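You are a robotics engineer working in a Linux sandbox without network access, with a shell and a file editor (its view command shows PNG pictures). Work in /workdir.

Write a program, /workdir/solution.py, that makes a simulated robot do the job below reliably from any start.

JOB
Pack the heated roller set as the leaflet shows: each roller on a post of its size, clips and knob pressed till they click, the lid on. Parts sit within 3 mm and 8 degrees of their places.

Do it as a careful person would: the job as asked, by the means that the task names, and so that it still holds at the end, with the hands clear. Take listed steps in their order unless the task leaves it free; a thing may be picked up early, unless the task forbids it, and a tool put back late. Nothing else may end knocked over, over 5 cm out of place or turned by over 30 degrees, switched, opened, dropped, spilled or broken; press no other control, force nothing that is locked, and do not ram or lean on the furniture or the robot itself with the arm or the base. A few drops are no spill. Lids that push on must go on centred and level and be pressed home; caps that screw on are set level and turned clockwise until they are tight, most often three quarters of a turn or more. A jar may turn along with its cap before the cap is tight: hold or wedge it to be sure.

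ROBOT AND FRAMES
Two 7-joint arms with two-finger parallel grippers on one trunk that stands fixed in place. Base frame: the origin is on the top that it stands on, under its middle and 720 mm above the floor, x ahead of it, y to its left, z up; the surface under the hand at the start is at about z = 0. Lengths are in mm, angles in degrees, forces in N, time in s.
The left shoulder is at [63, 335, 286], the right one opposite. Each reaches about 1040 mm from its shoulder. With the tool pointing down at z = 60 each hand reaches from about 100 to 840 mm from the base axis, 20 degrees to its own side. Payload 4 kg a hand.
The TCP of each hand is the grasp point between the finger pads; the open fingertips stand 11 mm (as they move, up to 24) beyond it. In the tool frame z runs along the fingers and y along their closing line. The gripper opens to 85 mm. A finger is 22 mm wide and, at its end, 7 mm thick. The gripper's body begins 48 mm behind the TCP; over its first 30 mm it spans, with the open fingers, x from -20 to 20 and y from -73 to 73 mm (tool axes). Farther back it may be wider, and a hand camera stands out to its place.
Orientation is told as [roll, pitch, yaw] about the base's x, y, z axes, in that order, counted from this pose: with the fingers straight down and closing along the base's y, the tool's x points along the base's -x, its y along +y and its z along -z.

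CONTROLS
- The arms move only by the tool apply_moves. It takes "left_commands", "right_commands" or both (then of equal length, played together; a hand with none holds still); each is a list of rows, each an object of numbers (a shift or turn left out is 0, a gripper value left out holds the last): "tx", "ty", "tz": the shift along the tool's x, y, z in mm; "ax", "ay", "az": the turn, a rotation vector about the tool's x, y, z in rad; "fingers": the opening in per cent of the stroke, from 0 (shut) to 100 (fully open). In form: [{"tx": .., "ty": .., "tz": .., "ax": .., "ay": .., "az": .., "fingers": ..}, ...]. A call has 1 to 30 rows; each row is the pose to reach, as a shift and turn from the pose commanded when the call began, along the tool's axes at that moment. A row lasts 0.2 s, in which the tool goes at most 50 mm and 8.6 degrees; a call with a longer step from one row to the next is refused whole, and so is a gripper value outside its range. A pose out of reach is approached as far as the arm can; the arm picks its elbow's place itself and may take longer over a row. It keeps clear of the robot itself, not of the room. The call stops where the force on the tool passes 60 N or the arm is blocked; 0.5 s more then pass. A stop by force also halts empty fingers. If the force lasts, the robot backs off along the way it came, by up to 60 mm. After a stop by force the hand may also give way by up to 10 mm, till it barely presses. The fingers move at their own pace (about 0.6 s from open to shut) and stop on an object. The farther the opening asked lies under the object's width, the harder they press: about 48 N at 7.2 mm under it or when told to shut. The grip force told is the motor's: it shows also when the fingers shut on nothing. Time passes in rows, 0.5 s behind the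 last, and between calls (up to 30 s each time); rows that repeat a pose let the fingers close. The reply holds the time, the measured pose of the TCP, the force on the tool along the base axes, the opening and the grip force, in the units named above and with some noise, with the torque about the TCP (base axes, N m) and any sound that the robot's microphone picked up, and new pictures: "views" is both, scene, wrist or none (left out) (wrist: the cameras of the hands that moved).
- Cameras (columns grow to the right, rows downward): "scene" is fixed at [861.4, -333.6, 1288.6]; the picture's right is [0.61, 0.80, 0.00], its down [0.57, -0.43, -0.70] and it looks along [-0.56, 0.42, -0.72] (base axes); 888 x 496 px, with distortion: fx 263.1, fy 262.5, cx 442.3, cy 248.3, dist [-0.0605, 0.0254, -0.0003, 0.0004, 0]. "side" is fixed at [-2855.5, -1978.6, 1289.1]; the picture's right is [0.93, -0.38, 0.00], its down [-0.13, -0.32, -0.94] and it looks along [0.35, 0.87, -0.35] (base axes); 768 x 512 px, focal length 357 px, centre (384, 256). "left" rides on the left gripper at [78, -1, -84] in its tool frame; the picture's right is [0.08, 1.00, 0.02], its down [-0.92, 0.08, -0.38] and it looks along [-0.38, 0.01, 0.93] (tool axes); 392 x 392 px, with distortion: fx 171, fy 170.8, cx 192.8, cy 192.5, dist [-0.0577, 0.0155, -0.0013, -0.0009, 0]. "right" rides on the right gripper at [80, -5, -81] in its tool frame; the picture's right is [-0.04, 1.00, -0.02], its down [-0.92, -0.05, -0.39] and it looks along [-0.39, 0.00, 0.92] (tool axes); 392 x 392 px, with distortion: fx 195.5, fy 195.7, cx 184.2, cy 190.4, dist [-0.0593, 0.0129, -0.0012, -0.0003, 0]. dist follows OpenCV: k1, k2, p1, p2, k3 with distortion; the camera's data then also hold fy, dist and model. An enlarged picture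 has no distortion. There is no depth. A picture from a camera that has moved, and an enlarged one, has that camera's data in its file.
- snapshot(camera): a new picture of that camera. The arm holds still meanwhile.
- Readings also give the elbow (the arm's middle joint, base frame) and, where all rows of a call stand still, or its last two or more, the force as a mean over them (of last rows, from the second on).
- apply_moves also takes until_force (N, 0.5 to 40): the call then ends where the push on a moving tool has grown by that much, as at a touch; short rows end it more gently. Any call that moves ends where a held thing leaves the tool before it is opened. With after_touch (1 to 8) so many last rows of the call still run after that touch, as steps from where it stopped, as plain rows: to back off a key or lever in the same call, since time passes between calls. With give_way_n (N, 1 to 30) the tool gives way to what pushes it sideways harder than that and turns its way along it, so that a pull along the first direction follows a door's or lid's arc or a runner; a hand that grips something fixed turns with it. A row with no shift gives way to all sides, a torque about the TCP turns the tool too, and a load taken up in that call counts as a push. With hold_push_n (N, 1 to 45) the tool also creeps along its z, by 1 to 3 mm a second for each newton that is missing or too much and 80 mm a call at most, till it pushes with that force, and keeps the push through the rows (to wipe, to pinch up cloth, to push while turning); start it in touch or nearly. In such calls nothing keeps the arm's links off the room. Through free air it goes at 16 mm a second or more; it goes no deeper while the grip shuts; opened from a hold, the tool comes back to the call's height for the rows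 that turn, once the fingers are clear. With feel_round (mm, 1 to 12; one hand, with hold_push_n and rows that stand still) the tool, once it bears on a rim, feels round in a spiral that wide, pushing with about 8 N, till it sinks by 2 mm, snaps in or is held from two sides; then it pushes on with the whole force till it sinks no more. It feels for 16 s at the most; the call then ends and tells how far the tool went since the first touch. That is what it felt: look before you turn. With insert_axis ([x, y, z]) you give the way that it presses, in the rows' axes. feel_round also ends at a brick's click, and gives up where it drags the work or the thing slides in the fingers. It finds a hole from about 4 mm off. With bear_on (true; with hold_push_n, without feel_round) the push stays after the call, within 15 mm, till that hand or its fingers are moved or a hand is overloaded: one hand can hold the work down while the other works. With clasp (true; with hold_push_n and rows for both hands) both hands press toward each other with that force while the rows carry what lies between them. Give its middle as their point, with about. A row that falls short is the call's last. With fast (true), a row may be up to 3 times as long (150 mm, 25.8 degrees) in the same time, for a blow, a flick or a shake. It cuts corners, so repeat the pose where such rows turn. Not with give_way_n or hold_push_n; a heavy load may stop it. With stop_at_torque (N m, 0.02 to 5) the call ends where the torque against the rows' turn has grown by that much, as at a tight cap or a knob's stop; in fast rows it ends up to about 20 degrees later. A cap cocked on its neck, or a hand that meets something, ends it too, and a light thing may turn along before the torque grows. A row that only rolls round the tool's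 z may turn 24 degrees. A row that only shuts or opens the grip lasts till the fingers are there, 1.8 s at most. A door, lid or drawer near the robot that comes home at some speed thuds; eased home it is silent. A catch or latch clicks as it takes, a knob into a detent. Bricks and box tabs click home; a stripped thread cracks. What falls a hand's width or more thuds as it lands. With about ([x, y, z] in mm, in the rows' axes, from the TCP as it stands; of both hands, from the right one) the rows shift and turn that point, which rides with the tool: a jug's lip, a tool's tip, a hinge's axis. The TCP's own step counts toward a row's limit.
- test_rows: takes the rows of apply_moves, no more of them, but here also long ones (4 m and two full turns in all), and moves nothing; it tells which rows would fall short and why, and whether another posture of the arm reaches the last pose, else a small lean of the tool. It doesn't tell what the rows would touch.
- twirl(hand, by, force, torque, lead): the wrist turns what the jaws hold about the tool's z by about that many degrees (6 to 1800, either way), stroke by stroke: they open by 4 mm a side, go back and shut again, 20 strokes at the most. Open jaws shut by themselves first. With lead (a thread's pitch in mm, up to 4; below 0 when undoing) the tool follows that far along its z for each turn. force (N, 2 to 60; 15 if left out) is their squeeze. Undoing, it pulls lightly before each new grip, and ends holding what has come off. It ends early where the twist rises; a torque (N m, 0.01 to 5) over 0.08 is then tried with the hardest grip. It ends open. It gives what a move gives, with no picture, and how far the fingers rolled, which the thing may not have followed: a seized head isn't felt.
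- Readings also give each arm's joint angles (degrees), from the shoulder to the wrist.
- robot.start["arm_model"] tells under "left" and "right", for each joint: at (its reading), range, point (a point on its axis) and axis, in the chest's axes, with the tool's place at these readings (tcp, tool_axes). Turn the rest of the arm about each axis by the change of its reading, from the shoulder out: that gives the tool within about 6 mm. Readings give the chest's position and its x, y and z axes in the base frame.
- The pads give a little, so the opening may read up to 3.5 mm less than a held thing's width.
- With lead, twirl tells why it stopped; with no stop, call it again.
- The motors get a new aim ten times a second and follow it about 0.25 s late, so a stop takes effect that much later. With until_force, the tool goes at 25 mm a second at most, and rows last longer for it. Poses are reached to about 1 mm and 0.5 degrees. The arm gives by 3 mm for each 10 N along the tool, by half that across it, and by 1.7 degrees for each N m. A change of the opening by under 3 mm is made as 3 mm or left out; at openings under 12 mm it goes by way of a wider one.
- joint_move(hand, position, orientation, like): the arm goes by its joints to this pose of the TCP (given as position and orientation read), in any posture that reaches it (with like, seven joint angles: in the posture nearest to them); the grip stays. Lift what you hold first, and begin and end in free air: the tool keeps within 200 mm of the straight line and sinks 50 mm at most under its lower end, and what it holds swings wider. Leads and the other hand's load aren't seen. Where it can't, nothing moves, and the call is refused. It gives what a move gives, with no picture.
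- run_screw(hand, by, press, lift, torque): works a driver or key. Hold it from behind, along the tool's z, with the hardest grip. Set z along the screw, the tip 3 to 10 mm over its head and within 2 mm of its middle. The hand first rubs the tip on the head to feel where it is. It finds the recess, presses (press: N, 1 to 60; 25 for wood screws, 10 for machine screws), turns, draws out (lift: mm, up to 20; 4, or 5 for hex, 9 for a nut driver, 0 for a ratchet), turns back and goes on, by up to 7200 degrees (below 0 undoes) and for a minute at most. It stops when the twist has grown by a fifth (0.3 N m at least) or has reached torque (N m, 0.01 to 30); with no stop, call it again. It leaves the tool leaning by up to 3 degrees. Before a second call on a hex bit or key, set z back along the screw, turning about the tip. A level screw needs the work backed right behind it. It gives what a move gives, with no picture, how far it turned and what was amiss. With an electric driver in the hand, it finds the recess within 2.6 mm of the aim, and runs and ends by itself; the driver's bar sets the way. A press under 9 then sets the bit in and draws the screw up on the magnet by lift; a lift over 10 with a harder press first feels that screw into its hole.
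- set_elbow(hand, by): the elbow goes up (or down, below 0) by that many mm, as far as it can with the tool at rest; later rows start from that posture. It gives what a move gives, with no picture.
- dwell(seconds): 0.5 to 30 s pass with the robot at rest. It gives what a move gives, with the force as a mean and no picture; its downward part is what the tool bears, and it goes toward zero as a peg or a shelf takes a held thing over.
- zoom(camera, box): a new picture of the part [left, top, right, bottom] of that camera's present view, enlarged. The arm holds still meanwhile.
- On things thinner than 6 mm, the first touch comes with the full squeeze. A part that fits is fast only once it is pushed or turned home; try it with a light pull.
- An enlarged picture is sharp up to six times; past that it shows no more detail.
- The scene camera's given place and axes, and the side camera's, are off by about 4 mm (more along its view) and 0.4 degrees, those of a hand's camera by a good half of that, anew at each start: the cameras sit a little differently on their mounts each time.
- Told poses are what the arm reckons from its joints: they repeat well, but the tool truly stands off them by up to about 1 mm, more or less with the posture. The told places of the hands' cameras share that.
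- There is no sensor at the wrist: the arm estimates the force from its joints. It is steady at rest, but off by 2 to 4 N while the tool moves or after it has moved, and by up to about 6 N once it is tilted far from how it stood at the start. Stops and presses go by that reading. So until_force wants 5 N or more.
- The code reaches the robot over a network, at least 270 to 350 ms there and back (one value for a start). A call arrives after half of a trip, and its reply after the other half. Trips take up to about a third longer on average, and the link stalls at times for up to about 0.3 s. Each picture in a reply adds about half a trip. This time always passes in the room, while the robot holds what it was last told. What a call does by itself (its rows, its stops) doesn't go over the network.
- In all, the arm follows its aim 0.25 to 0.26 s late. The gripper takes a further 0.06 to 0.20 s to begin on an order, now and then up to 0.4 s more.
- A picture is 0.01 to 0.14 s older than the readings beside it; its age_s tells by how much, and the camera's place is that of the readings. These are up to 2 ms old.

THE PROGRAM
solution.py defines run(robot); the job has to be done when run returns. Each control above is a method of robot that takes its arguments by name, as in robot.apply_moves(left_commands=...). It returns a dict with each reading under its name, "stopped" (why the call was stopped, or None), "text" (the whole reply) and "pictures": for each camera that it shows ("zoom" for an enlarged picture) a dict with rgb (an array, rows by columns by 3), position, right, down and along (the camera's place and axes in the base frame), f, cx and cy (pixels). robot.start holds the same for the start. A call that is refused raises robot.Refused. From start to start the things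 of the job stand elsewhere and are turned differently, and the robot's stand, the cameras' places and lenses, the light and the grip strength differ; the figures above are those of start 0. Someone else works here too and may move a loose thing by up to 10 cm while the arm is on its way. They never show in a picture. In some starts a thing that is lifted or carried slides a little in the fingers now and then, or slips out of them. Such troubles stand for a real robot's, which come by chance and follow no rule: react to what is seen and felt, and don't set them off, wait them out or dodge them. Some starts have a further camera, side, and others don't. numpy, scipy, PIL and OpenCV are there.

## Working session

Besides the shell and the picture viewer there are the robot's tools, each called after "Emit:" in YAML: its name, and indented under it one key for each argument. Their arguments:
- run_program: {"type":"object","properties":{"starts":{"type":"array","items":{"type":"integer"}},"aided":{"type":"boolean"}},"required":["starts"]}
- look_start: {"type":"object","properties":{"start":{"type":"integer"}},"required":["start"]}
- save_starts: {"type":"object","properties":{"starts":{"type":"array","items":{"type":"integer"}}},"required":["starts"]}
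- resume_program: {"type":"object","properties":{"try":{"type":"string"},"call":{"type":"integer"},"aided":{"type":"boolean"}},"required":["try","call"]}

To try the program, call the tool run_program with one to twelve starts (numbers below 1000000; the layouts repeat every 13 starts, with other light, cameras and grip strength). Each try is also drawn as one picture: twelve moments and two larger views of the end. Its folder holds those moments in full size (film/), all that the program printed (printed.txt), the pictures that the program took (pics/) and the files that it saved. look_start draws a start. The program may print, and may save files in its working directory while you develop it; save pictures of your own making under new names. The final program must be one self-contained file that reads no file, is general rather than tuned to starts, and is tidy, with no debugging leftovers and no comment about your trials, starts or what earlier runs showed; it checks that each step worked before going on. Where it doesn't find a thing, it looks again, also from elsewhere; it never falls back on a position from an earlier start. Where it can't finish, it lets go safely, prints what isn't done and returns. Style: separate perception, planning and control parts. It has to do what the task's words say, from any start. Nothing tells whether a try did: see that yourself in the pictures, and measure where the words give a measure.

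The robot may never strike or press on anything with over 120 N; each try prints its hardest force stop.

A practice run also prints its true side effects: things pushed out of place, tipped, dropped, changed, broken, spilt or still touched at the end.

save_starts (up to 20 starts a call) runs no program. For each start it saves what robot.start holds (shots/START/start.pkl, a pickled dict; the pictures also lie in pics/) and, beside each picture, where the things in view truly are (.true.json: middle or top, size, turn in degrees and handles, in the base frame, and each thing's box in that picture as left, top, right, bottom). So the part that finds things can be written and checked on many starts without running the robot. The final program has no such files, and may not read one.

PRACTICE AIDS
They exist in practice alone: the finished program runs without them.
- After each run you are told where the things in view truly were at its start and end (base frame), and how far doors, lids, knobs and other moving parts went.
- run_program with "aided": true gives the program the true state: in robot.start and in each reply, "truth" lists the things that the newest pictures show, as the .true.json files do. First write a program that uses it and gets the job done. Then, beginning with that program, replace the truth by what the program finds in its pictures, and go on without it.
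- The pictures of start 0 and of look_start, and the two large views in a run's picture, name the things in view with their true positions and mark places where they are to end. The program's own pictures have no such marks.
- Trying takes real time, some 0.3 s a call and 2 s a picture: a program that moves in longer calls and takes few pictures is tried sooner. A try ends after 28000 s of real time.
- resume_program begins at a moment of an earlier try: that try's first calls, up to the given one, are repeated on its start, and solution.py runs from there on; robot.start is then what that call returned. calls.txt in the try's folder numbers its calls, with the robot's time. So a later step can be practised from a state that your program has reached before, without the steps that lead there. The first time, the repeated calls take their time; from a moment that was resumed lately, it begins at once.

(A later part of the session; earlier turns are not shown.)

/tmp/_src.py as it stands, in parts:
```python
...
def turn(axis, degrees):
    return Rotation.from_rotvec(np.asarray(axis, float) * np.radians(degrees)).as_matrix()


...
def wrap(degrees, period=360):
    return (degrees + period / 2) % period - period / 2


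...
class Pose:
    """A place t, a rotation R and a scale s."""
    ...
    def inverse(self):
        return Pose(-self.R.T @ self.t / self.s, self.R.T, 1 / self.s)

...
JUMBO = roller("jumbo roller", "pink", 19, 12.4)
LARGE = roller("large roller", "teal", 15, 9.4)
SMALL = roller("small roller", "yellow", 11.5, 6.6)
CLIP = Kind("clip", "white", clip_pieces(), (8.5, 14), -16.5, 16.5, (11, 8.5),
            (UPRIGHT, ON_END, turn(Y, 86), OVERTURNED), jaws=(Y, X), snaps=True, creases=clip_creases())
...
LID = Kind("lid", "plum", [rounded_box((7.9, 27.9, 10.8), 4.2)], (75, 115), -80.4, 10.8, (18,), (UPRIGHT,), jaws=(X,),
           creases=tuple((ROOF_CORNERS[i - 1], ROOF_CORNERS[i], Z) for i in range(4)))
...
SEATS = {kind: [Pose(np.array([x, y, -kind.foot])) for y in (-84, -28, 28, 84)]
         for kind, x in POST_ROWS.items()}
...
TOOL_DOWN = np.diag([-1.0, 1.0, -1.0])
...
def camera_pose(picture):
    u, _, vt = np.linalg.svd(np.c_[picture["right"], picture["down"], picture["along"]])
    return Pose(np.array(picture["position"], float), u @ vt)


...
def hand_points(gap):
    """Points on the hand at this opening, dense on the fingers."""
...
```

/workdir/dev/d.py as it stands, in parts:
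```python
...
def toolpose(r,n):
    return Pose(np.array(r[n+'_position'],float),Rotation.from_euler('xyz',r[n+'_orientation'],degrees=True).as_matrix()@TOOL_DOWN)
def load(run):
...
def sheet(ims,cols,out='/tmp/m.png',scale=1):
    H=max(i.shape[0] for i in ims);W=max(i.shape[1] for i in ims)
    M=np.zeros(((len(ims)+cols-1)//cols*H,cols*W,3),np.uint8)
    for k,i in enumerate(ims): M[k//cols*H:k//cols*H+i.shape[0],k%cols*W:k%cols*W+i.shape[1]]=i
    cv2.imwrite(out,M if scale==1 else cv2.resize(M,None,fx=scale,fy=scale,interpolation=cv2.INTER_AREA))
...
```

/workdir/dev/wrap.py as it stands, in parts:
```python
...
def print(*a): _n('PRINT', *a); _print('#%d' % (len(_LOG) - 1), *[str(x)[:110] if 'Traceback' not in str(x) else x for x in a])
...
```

View /tmp/m.png

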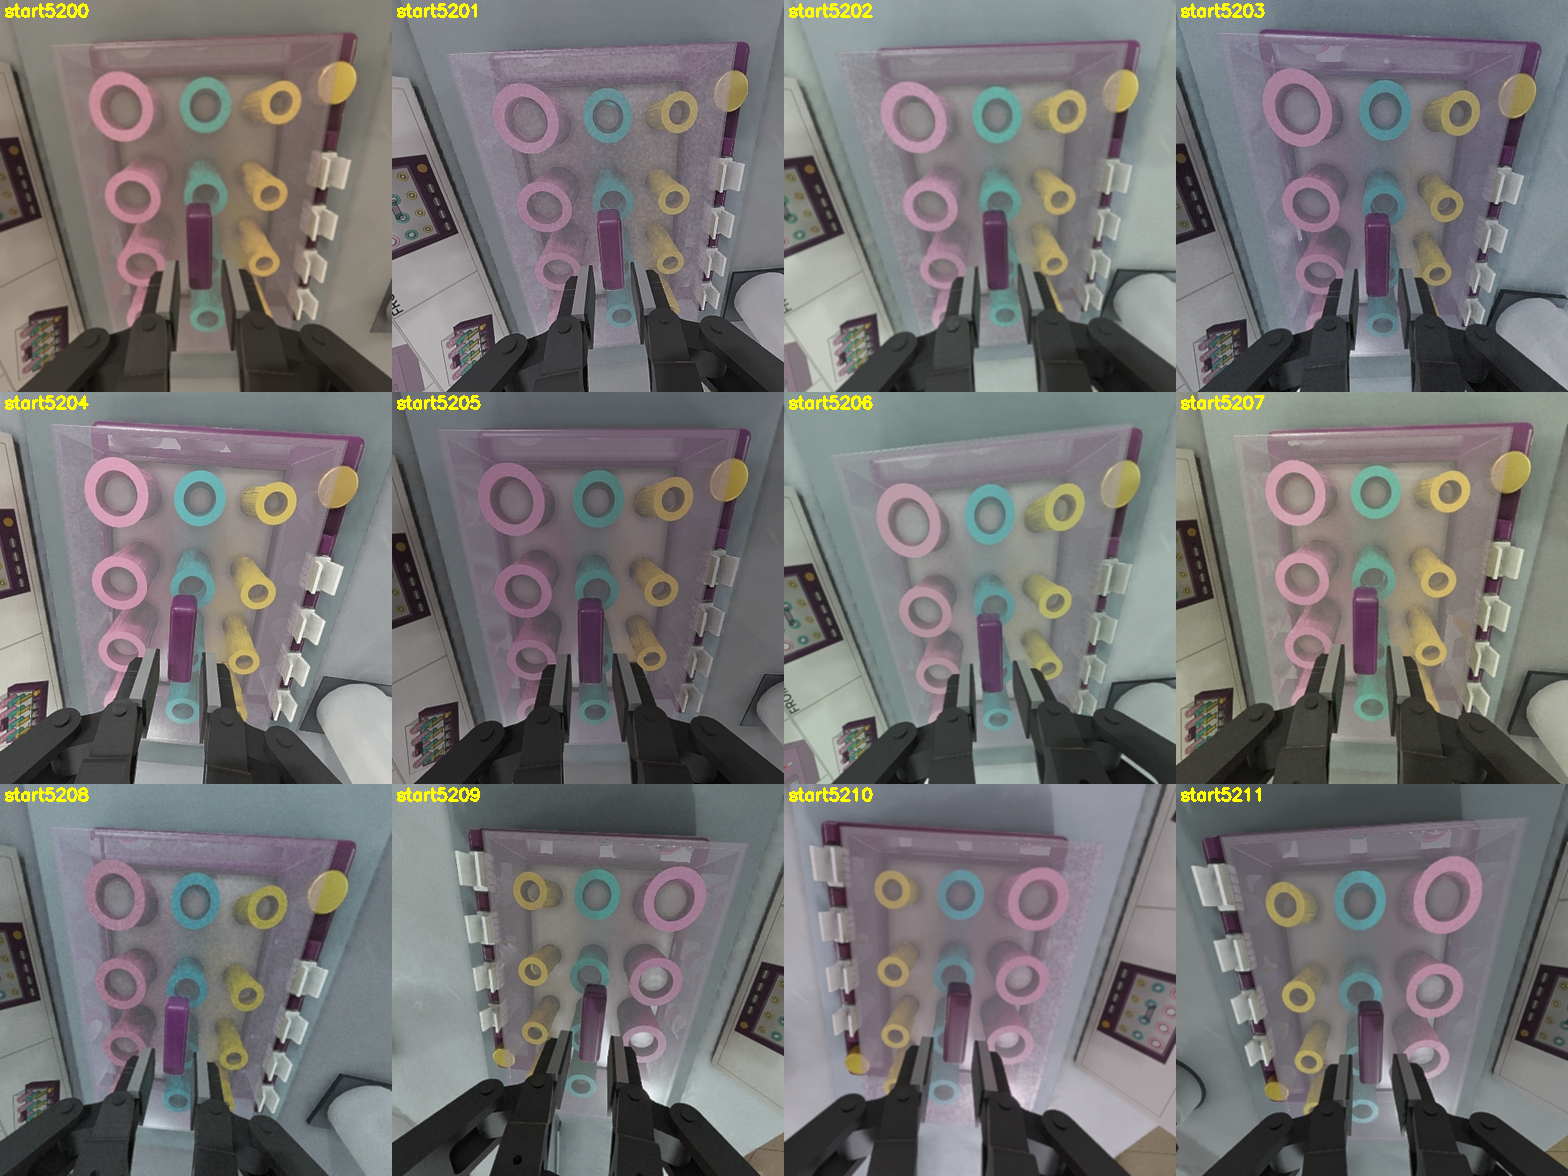

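```bash
cd /workdir/dev; cat > measure.py <<'E'
# end truth pasted as: start, 12 roller xy, lid xy yaw, 3 x clip xy yaw
exec(open('/workdir/dev/d.py').read())
from scipy.optimize import least_squares
for line in sys.stdin:
    v=np.array(line.split(),float);s=int(v[0]);r=v[1:25].reshape(12,2);lid=v[25:28];cl=v[28:].reshape(3,3)
    def res(p,pts,kind):
        B=Pose(np.r_[p[:2],0],turn(Z,p[2]));S=np.array([B(q.t)[:2] for q in SEATS[kind]])
        j=np.linalg.norm(pts[:,None]-S,axis=2).argmin(1);return pts-S[j],j
    f=lambda p:np.concatenate([res(p,r[4*i:4*i+4],k)[0].ravel() for i,k in enumerate((JUMBO,LARGE,SMALL))])
    p=least_squares(f,[*lid[:2],wrap(lid[2]-90,180)]).x
    n=lambda a:np.linalg.norm(a.reshape(-1,2),axis=1).max().round(1)
    print(s,'rollers',n(f(p)),'clips',n(res(p,cl[:,:2],CLIP)[0]),max(abs(wrap(a-90-p[2],180)) for a in cl[:,2]).round(1),'lid',n(res(p,lid[None,:2],LID)[0]),abs(wrap(lid[2]-90-p[2],180)).round(1))
E
python measure.py <<'E'
5200 425 136 421 248 427 80 423 192 370 246 375 135 377 78 373 190 331 133 326 245 328 189 333 76 379 162 92 274 212 93 277 124 91 272 257 -88
5201 339 238 339 182 339 69 339 125 289 237 290 69 290 181 290 125 245 237 246 69 245 125 245 181 294 152 -90 191 251 -90 192 206 -90 192 162 -90
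5202 342 274 349 218 356 162 362 106 292 268 299 212 306 156 312 100 248 262 263 150 256 206 269 95 308 184 97 199 225 97 193 269 97 204 181 97
5203 343 269 350 213 357 157 365 102 293 262 301 206 308 151 316 95 250 257 257 201 272 89 265 145 310 179 98 207 175 -83 201 219 97 195 263 -82
5204 348 263 353 207 360 95 356 151 299 260 307 147 303 203 310 91 259 200 263 144 266 88 255 256 309 175 94 209 133 94 206 178 -86 200 266 -86
5205 412 256 421 144 425 88 417 200 363 252 375 84 367 196 371 140 327 137 332 81 323 193 318 249 374 168 94 267 214 94 274 126 95 270 170 95
5206 346 232 345 120 345 176 344 63 296 232 295 64 295 120 295 176 251 233 251 177 251 64 251 121 300 147 -90 197 247 90 197 202 -91 197 158 -91
5207 362 258 372 90 369 146 365 202 312 255 319 143 316 200 322 87 268 253 272 197 276 141 278 85 323 171 93 214 264 94 219 175 -86 217 219 93
5208 392 297 408 186 399 242 416 130 342 290 359 179 350 235 366 123 299 284 323 117 306 228 315 173 360 208 98 250 246 98 244 290 98 256 202 -82
5209 434 95 437 151 440 207 432 39 381 42 385 98 391 210 387 154 344 156 346 212 338 45 340 100 391 125 87 294 229 87 291 184 -92 287 96 87
5210 352 230 351 118 350 62 351 174 302 230 299 63 301 119 301 174 257 231 256 63 256 120 256 175 305 148 90 203 246 -91 203 157 -90 203 201 -90
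5211 350 216 348 160 346 104 344 47 300 217 294 49 296 105 298 161 256 218 253 106 254 162 251 50 303 133 89 202 234 -92 201 189 -92 200 145 -91
E
cat raw.py; cd ../runs; for s in 5200 5203 5206 5207; do echo $s; ls 045_start$s/pics/*.png | sed 's/.*\///; s/.png//; s/_zoom/z/; s/_left/L/; s/_right/R/' | tr '\n' ' ' | cut -c1-1200; echo; done | head -4
```

```text
5200 rollers 0.8 clips 1.6 1.2 lid 0.5 0.2
5201 rollers 0.8 clips 1.2 0.2 lid 1.2 0.2
5202 rollers 1.0 clips 0.9 0.0 lid 0.7 0.0
5203 rollers 0.9 clips 1.2 0.6 lid 0.7 0.4
5204 rollers 0.9 clips 0.7 0.0 lid 0.8 0.0
5205 rollers 0.8 clips 0.6 0.6 lid 0.6 0.4
5206 rollers 1.0 clips 1.4 0.6 lid 1.1 0.4
5207 rollers 1.1 clips 1.6 0.7 lid 1.0 0.3
5208 rollers 0.9 clips 1.5 0.2 lid 1.0 0.2
5209 rollers 0.8 clips 1.4 1.0 lid 0.6 0.0
5210 rollers 1.0 clips 1.5 0.7 lid 1.6 0.7
5211 rollers 0.8 clips 1.1 0.8 lid 0.9 0.8
# views of a final-build run, from its pics folder
exec(open('/workdir/dev/d.py').read())
def raw(run,start=None):
    d='/workdir/runs/%s/pics/'%run;V={};M={}
    def pic(f):
        p=json.load(open(f[:-3]+'json'));p['rgb']=cv2.imread(f)[...,::-1];return p
    fs=sorted(glob.glob(d+'*.png'),key=lambda f:int(os.path.basename(f).split('_')[0]))
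    st=pickle.load(open('/workdir/shots/%s/start.pkl'%run.split('start')[1],'rb'))
    M={n:Mount(toolpose(st,n).inverse@camera_pose(st['pictures'][n])) for n in('left','right')}
    P={}
    for f in fs:
        i,n=os.path.basename(f)[:-4].split('_');i=int(i)
        if i==0: continue
        if n!='zoom': name=n
        P[i]=(name,n,pic(f))
    for name in('right','left'):
        vs=[View(p,M[name],STROKE) for i,(nm,n,p) in P.items() if nm==name and i<45][:4]
        M[name].fix,base,q=calibrate(vs,find_base(vs[0],36),0)
    for i,(name,n,p) in P.items():
        V[i]=View(p,M[name],STROKE);V[i].name=name;V[i].kind=n
    return Table(base),V
def show(parts): return [(p.kind.name[:2],p.pose.t.round().tolist(),round(p.pose.tilt)) for p in parts]
5200
000L 000R 000_scene 000_side 007R 010z 012z 015z 018R 022L 025z 027z 030z 032L 035L 038z 040z 047z 048z 050z 055z 058L 060z 063z 069z 070z 073z 078z 082L 084z 086z 093z 094z 096z 101z 103L 105z 108z 113z 114z 117z 121z 124L 126z 128z 134z 135z 137z 142z 144L 146z 149z 154z 155z 158z 162z 164L 167z 169z 175z 176z 178z 184z 186L 188z 190z 196z 197z 199z 205z 207L 209z 211z 217z 218z 220z 224z 226L 228z 231z 236z 237z 239z 244z 247L 249z 251z 257z 258z 260z 264z 266L 268z 270z 276z 277z 279z 283z 287R 289z 291z 300L 303R 305z 307z 309z 315z 316z 318z 326z 328R 330z 333z 338z 339z 341z 348z 351R 353z 355z 360z 361z 363z 371z 373R 375z 377z 381L 385R 387R 389z 391z 393z 396z 402z 409R 411z 413z 419z 420z 422z 429z 431R 433z 435z 441z 442z 444z 459z 462R 464z 466z 471z 472z 474z 479z 482z 

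5203
```

```bash
cd /workdir/runs; for s in 5203 5206 5207; do echo $s; ls 045_start$s/pics/*.png | sed 's/.*\///; s/.png//; s/_zoom/z/; s/_left/L/; s/_right/R/' | tr '\n' ' ' | cut -c80-1200; echo; done
```

```text
5203
036L 039z 041z 048z 049z 051z 056z 059L 061z 064z 068L 071L 074z 076z 078z 085z 086z 088z 093z 095L 098z 100z 106z 107z 109z 114z 116L 119z 121z 127z 128z 130z 134z 137L 139z 141z 147z 148z 150z 155z 157L 159z 162z 167z 168z 170z 175z 178L 180z 183z 188z 189z 191z 197z 199L 202z 204z 209z 210z 212z 217z 219L 221z 223z 229z 230z 232z 236z 239L 242z 244z 249z 250z 252z 257z 259L 261z 263z 269z 270z 272z 276z 278L 280z 282z 288z 289z 291z 295z 298R 301z 303z 308z 309z 311z 320z 322R 324z 326z 332z 333z 335z 343z 345R 347z 349z 355z 356z 358z 365z 367R 369z 372z 377z 378z 380z 387z 390R 392z 394z 399z 400z 402z 419z 422R 424z 426z 432z 433z 435z 440z 443z 

5206
035L 037z 040z 047z 048z 050z 055z 058L 060z 063z 069z 070z 072z 077z 079L 082z 084z 090z 091z 093z 100z 103L 106z 108z 114z 115z 117z 123z 125L 128z 130z 136z 137z 139z 143z 146L 148z 150z 156z 157z 159z 164z 167L 169z 171z 177z 178z 180z 184z 188L 190z 192z 198z 199z 201z 206z 208L 211z 213z 218z 219z 221z 227z 229L 231z 233z 239z 240z 242z 247z 250L 252z 254z 259z 260z 262z 267z 270L 272z 274z 280z 281z 283z 288z 291R 294z 296z 301L 304R 307z 309z 311z 316z 317z 319z 327z 329R 331z 333z 339z 340z 342z 358z 360R 362z 364z 369z 370z 372z 380z 382R 384z 386z 391z 392z 395z 402z 404R 406z 408z 415z 416z 418z 431z 435R 437z 439z 445z 446z 448z 453z 456z 

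5207
035L 037z 040z 047z 048z 050z 055z 058L 060z 063z 067L 070L 073z 075z 077z 080z 086z 087z 089z 094z 096L 099z 101z 107z 108z 110z 115z 117L 120z 122z 128z 129z 131z 135z 139L 141z 143z 149z 150z 152z 157z 159L 161z 163z 169z 170z 172z 177z 179L 181z 183z 189z 190z 192z 197z 200L 202z 204z 210z 211z 213z 217z 220L 222z 224z 230z 231z 233z 237z 239L 241z 244z 249z 250z 252z 257z 260L 262z 264z 269z 271z 273z 277z 279L 281z 283z 289z 290z 292z 296z 298L 301z 303z 305z 308L 311R 314z 316z 318z 323z 324z 326z 342z 344R 346z 349z 354z 355z 357z 373z 375R 377z 379z 385z 386z 388z 404z 406R 408z 410z 415z 416z 418z 426z 428R 430R 432z 434z 439z 446R 448z 450z 455z 456z 458z 475z 478R 480z 482z 487z 488z 490z 496z 499z 
```

```bash
cd /workdir/dev; cat > pm.py <<'E'
# pm.py COLS SCALE run:call,call ...
exec(open('/workdir/dev/d.py').read())
ims=[]
for a in sys.argv[3:]:
    run,cs=a.split(':')
    for c in cs.split(','):
        f=glob.glob('/workdir/runs/*%s/pics/%03d_*.png'%(run,int(c)))[0]
        im=cv2.imread(f)[::-1,::-1].copy();cv2.putText(im,run[-5:]+' #'+c,(4,18),0,0.6,(0,255,255),2);ims.append(im)
sheet(ims,int(sys.argv[1]),scale=float(sys.argv[2]))
E
python pm.py 5 0.8 045_start5203:59,61,64,71,74 045_start5207:58,60,63,70,73 045_start5206:291,294,296,304,307 045_start5207:298,301,305,311,314 045_start5200:287,289,291,303,305
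```

```text
(no output)
```

View /tmp/m.png

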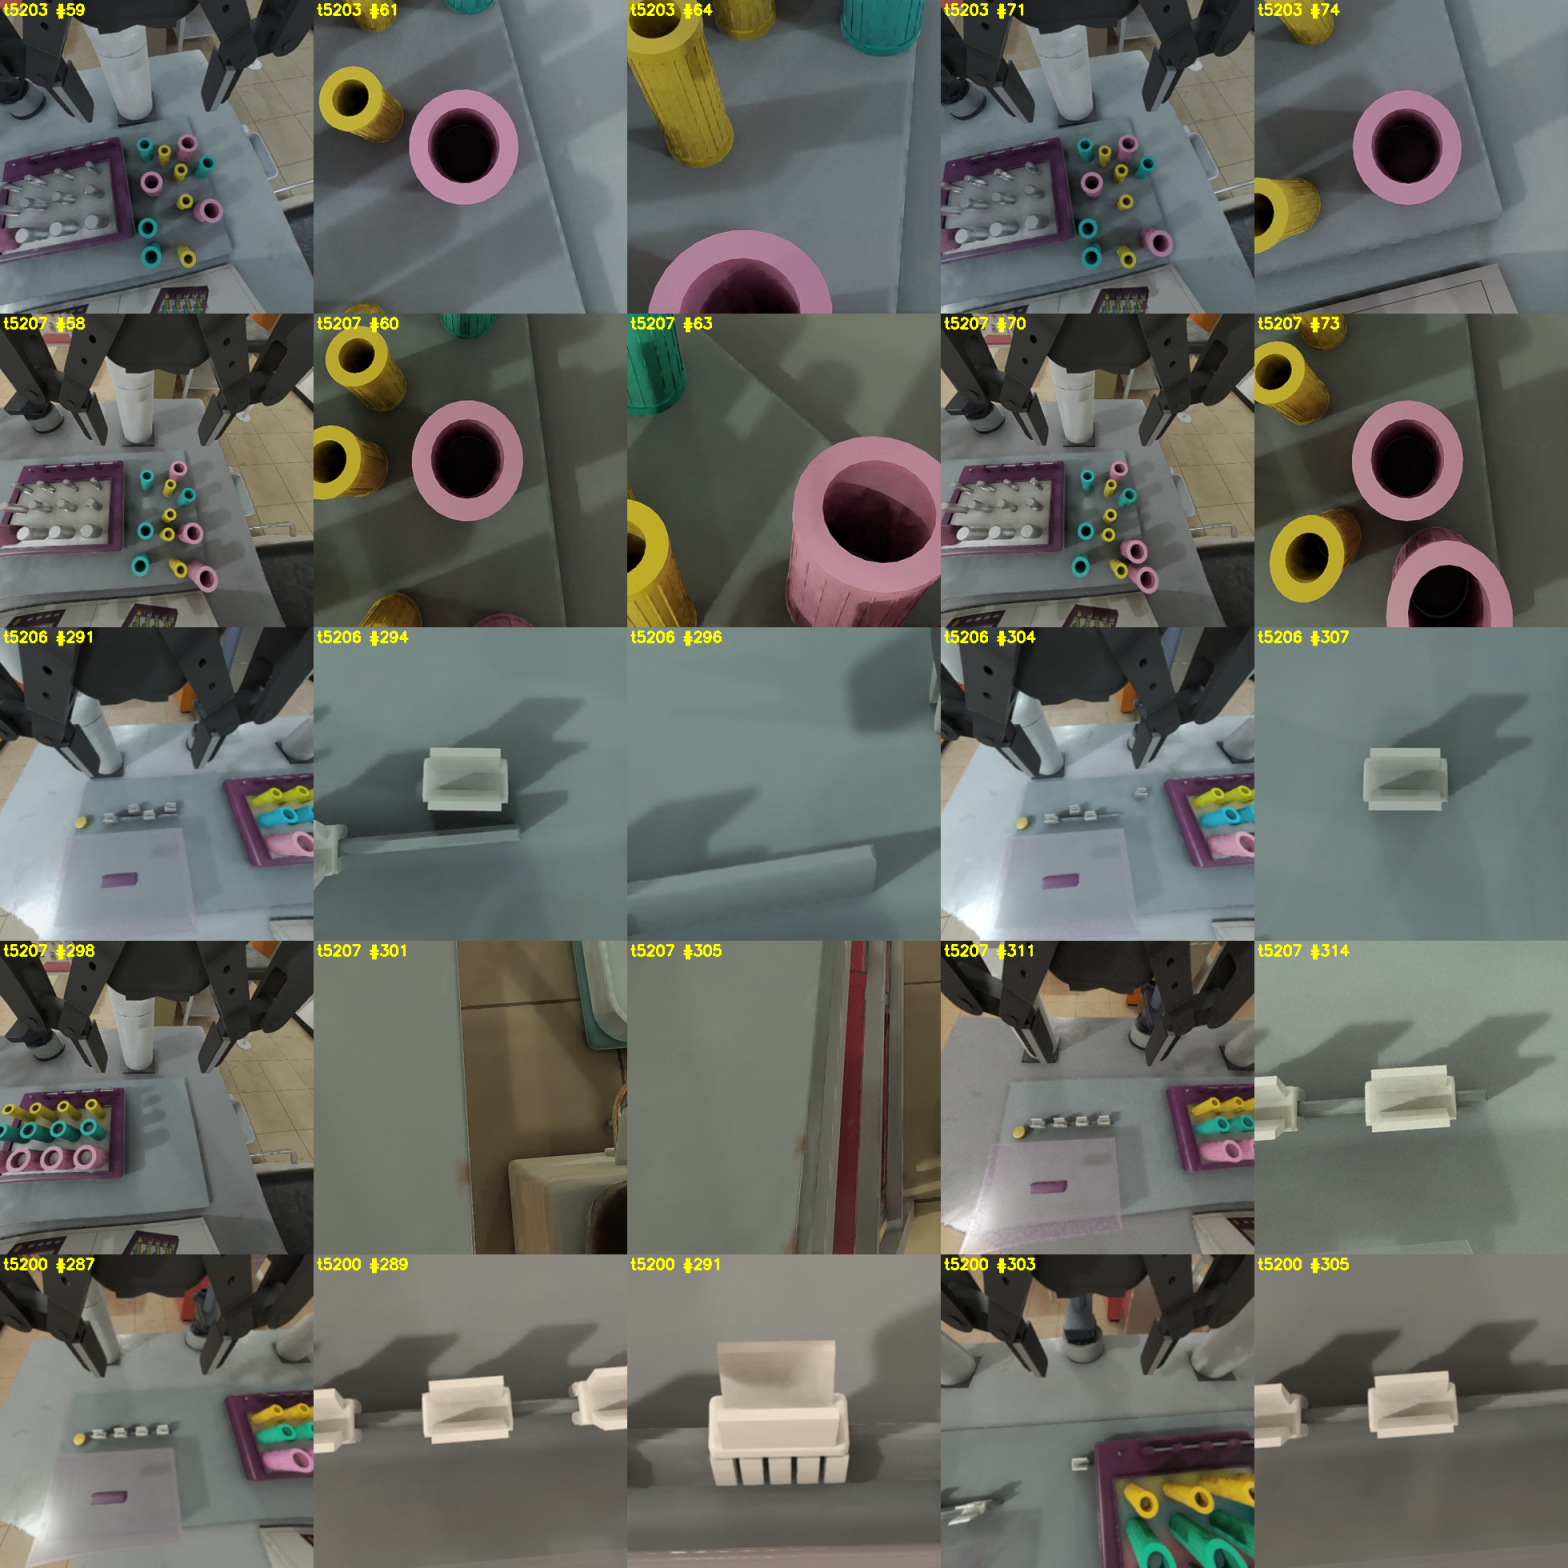

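```bash
cd /workdir/dev; python pm.py 5 0.8 045_start5200:373,375,377,385,389,391,396,402,409,411 045_start5207:428,432,434,439,446
```

```text
(no output)
```

View /tmp/m.png

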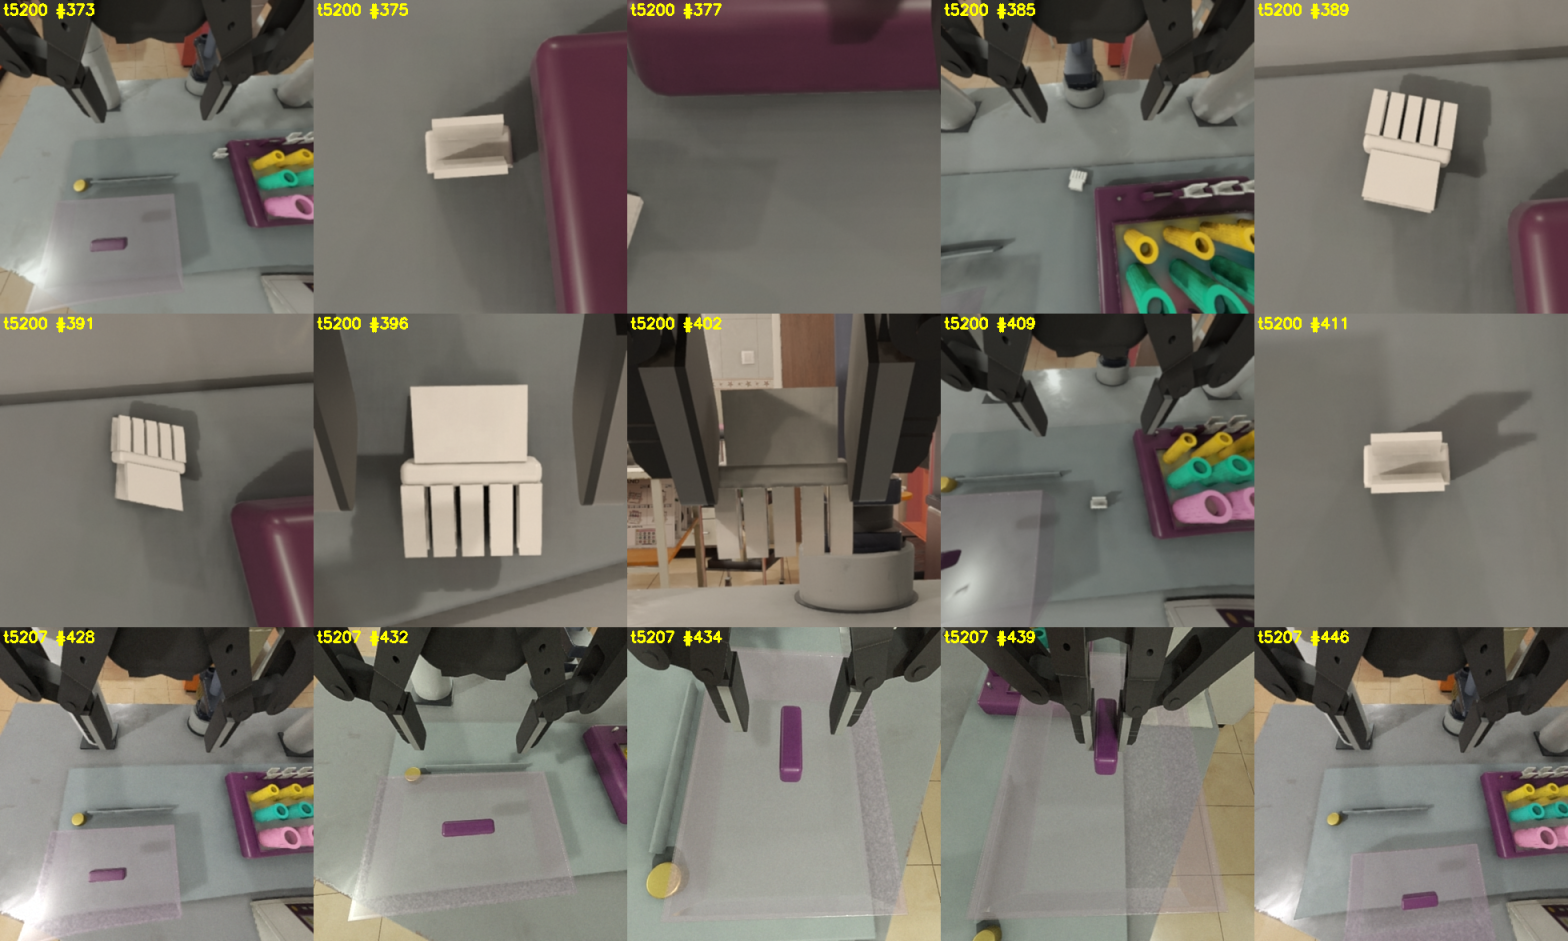

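```bash
cd /workdir/dev; cat > /tmp/a.py <<'E'
exec(open('/workdir/dev/d.py').read())
d='/workdir/runs/045_start5200/pics/'
p0=json.load(open(d+'000_right.json'));print({k:v for k,v in p0.items() if k in('position','right','down','along')})
# mount as in start 0 (within a few mm)
st=pickle.load(open('/workdir/shots/0/start.pkl','rb'));m=toolpose(st,'right').inverse@camera_pose(st['pictures']['right'])
m=Pose(m.t,TOOL_DOWN.T@camera_pose(p0).R)
for c in (375,377):
    cam=camera_pose(json.load(open(glob.glob(d+'%d_*.json'%c)[0])));tool=cam@m.inverse
    print(c,cam.t,tool.t,tool.R[:,2],[tool(hand_points(g))[:,2].min().round(1) for g in (30,60,85)])
print('clip top on mat', 42-30+ (CLIP.top-CLIP.foot), JUMBO.foot)
E
python /tmp/a.py; sed -n 374,379p ../runs/045_start5200/calls.txt
```

```text
{'position': [296.1, -0.4, 394.0], 'right': [0.0352, 0.9993, -0.0114], 'down': [0.923, -0.0281, 0.3836], 'along': [0.3831, -0.024, -0.9234]}
375 [302.9   0.3 237.6] [223.19  -4.16 157.3 ] [ 0. -0. -1.] [np.float64(133.6), np.float64(138.2), np.float64(146.2)]
377 [298.9 -79.5 165.1] [291.37   0.26  85.07] [-0.  0. -1.] [np.float64(61.3), np.float64(66.0), np.float64(74.0)]
clip top on mat 45.0 -30
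374 770.2 s apply_moves
375 772.3 s apply_moves
376 773.6 s apply_moves
377 774.9 s apply_moves
378 776.1 s apply_moves
379 777.7 s apply_moves
```

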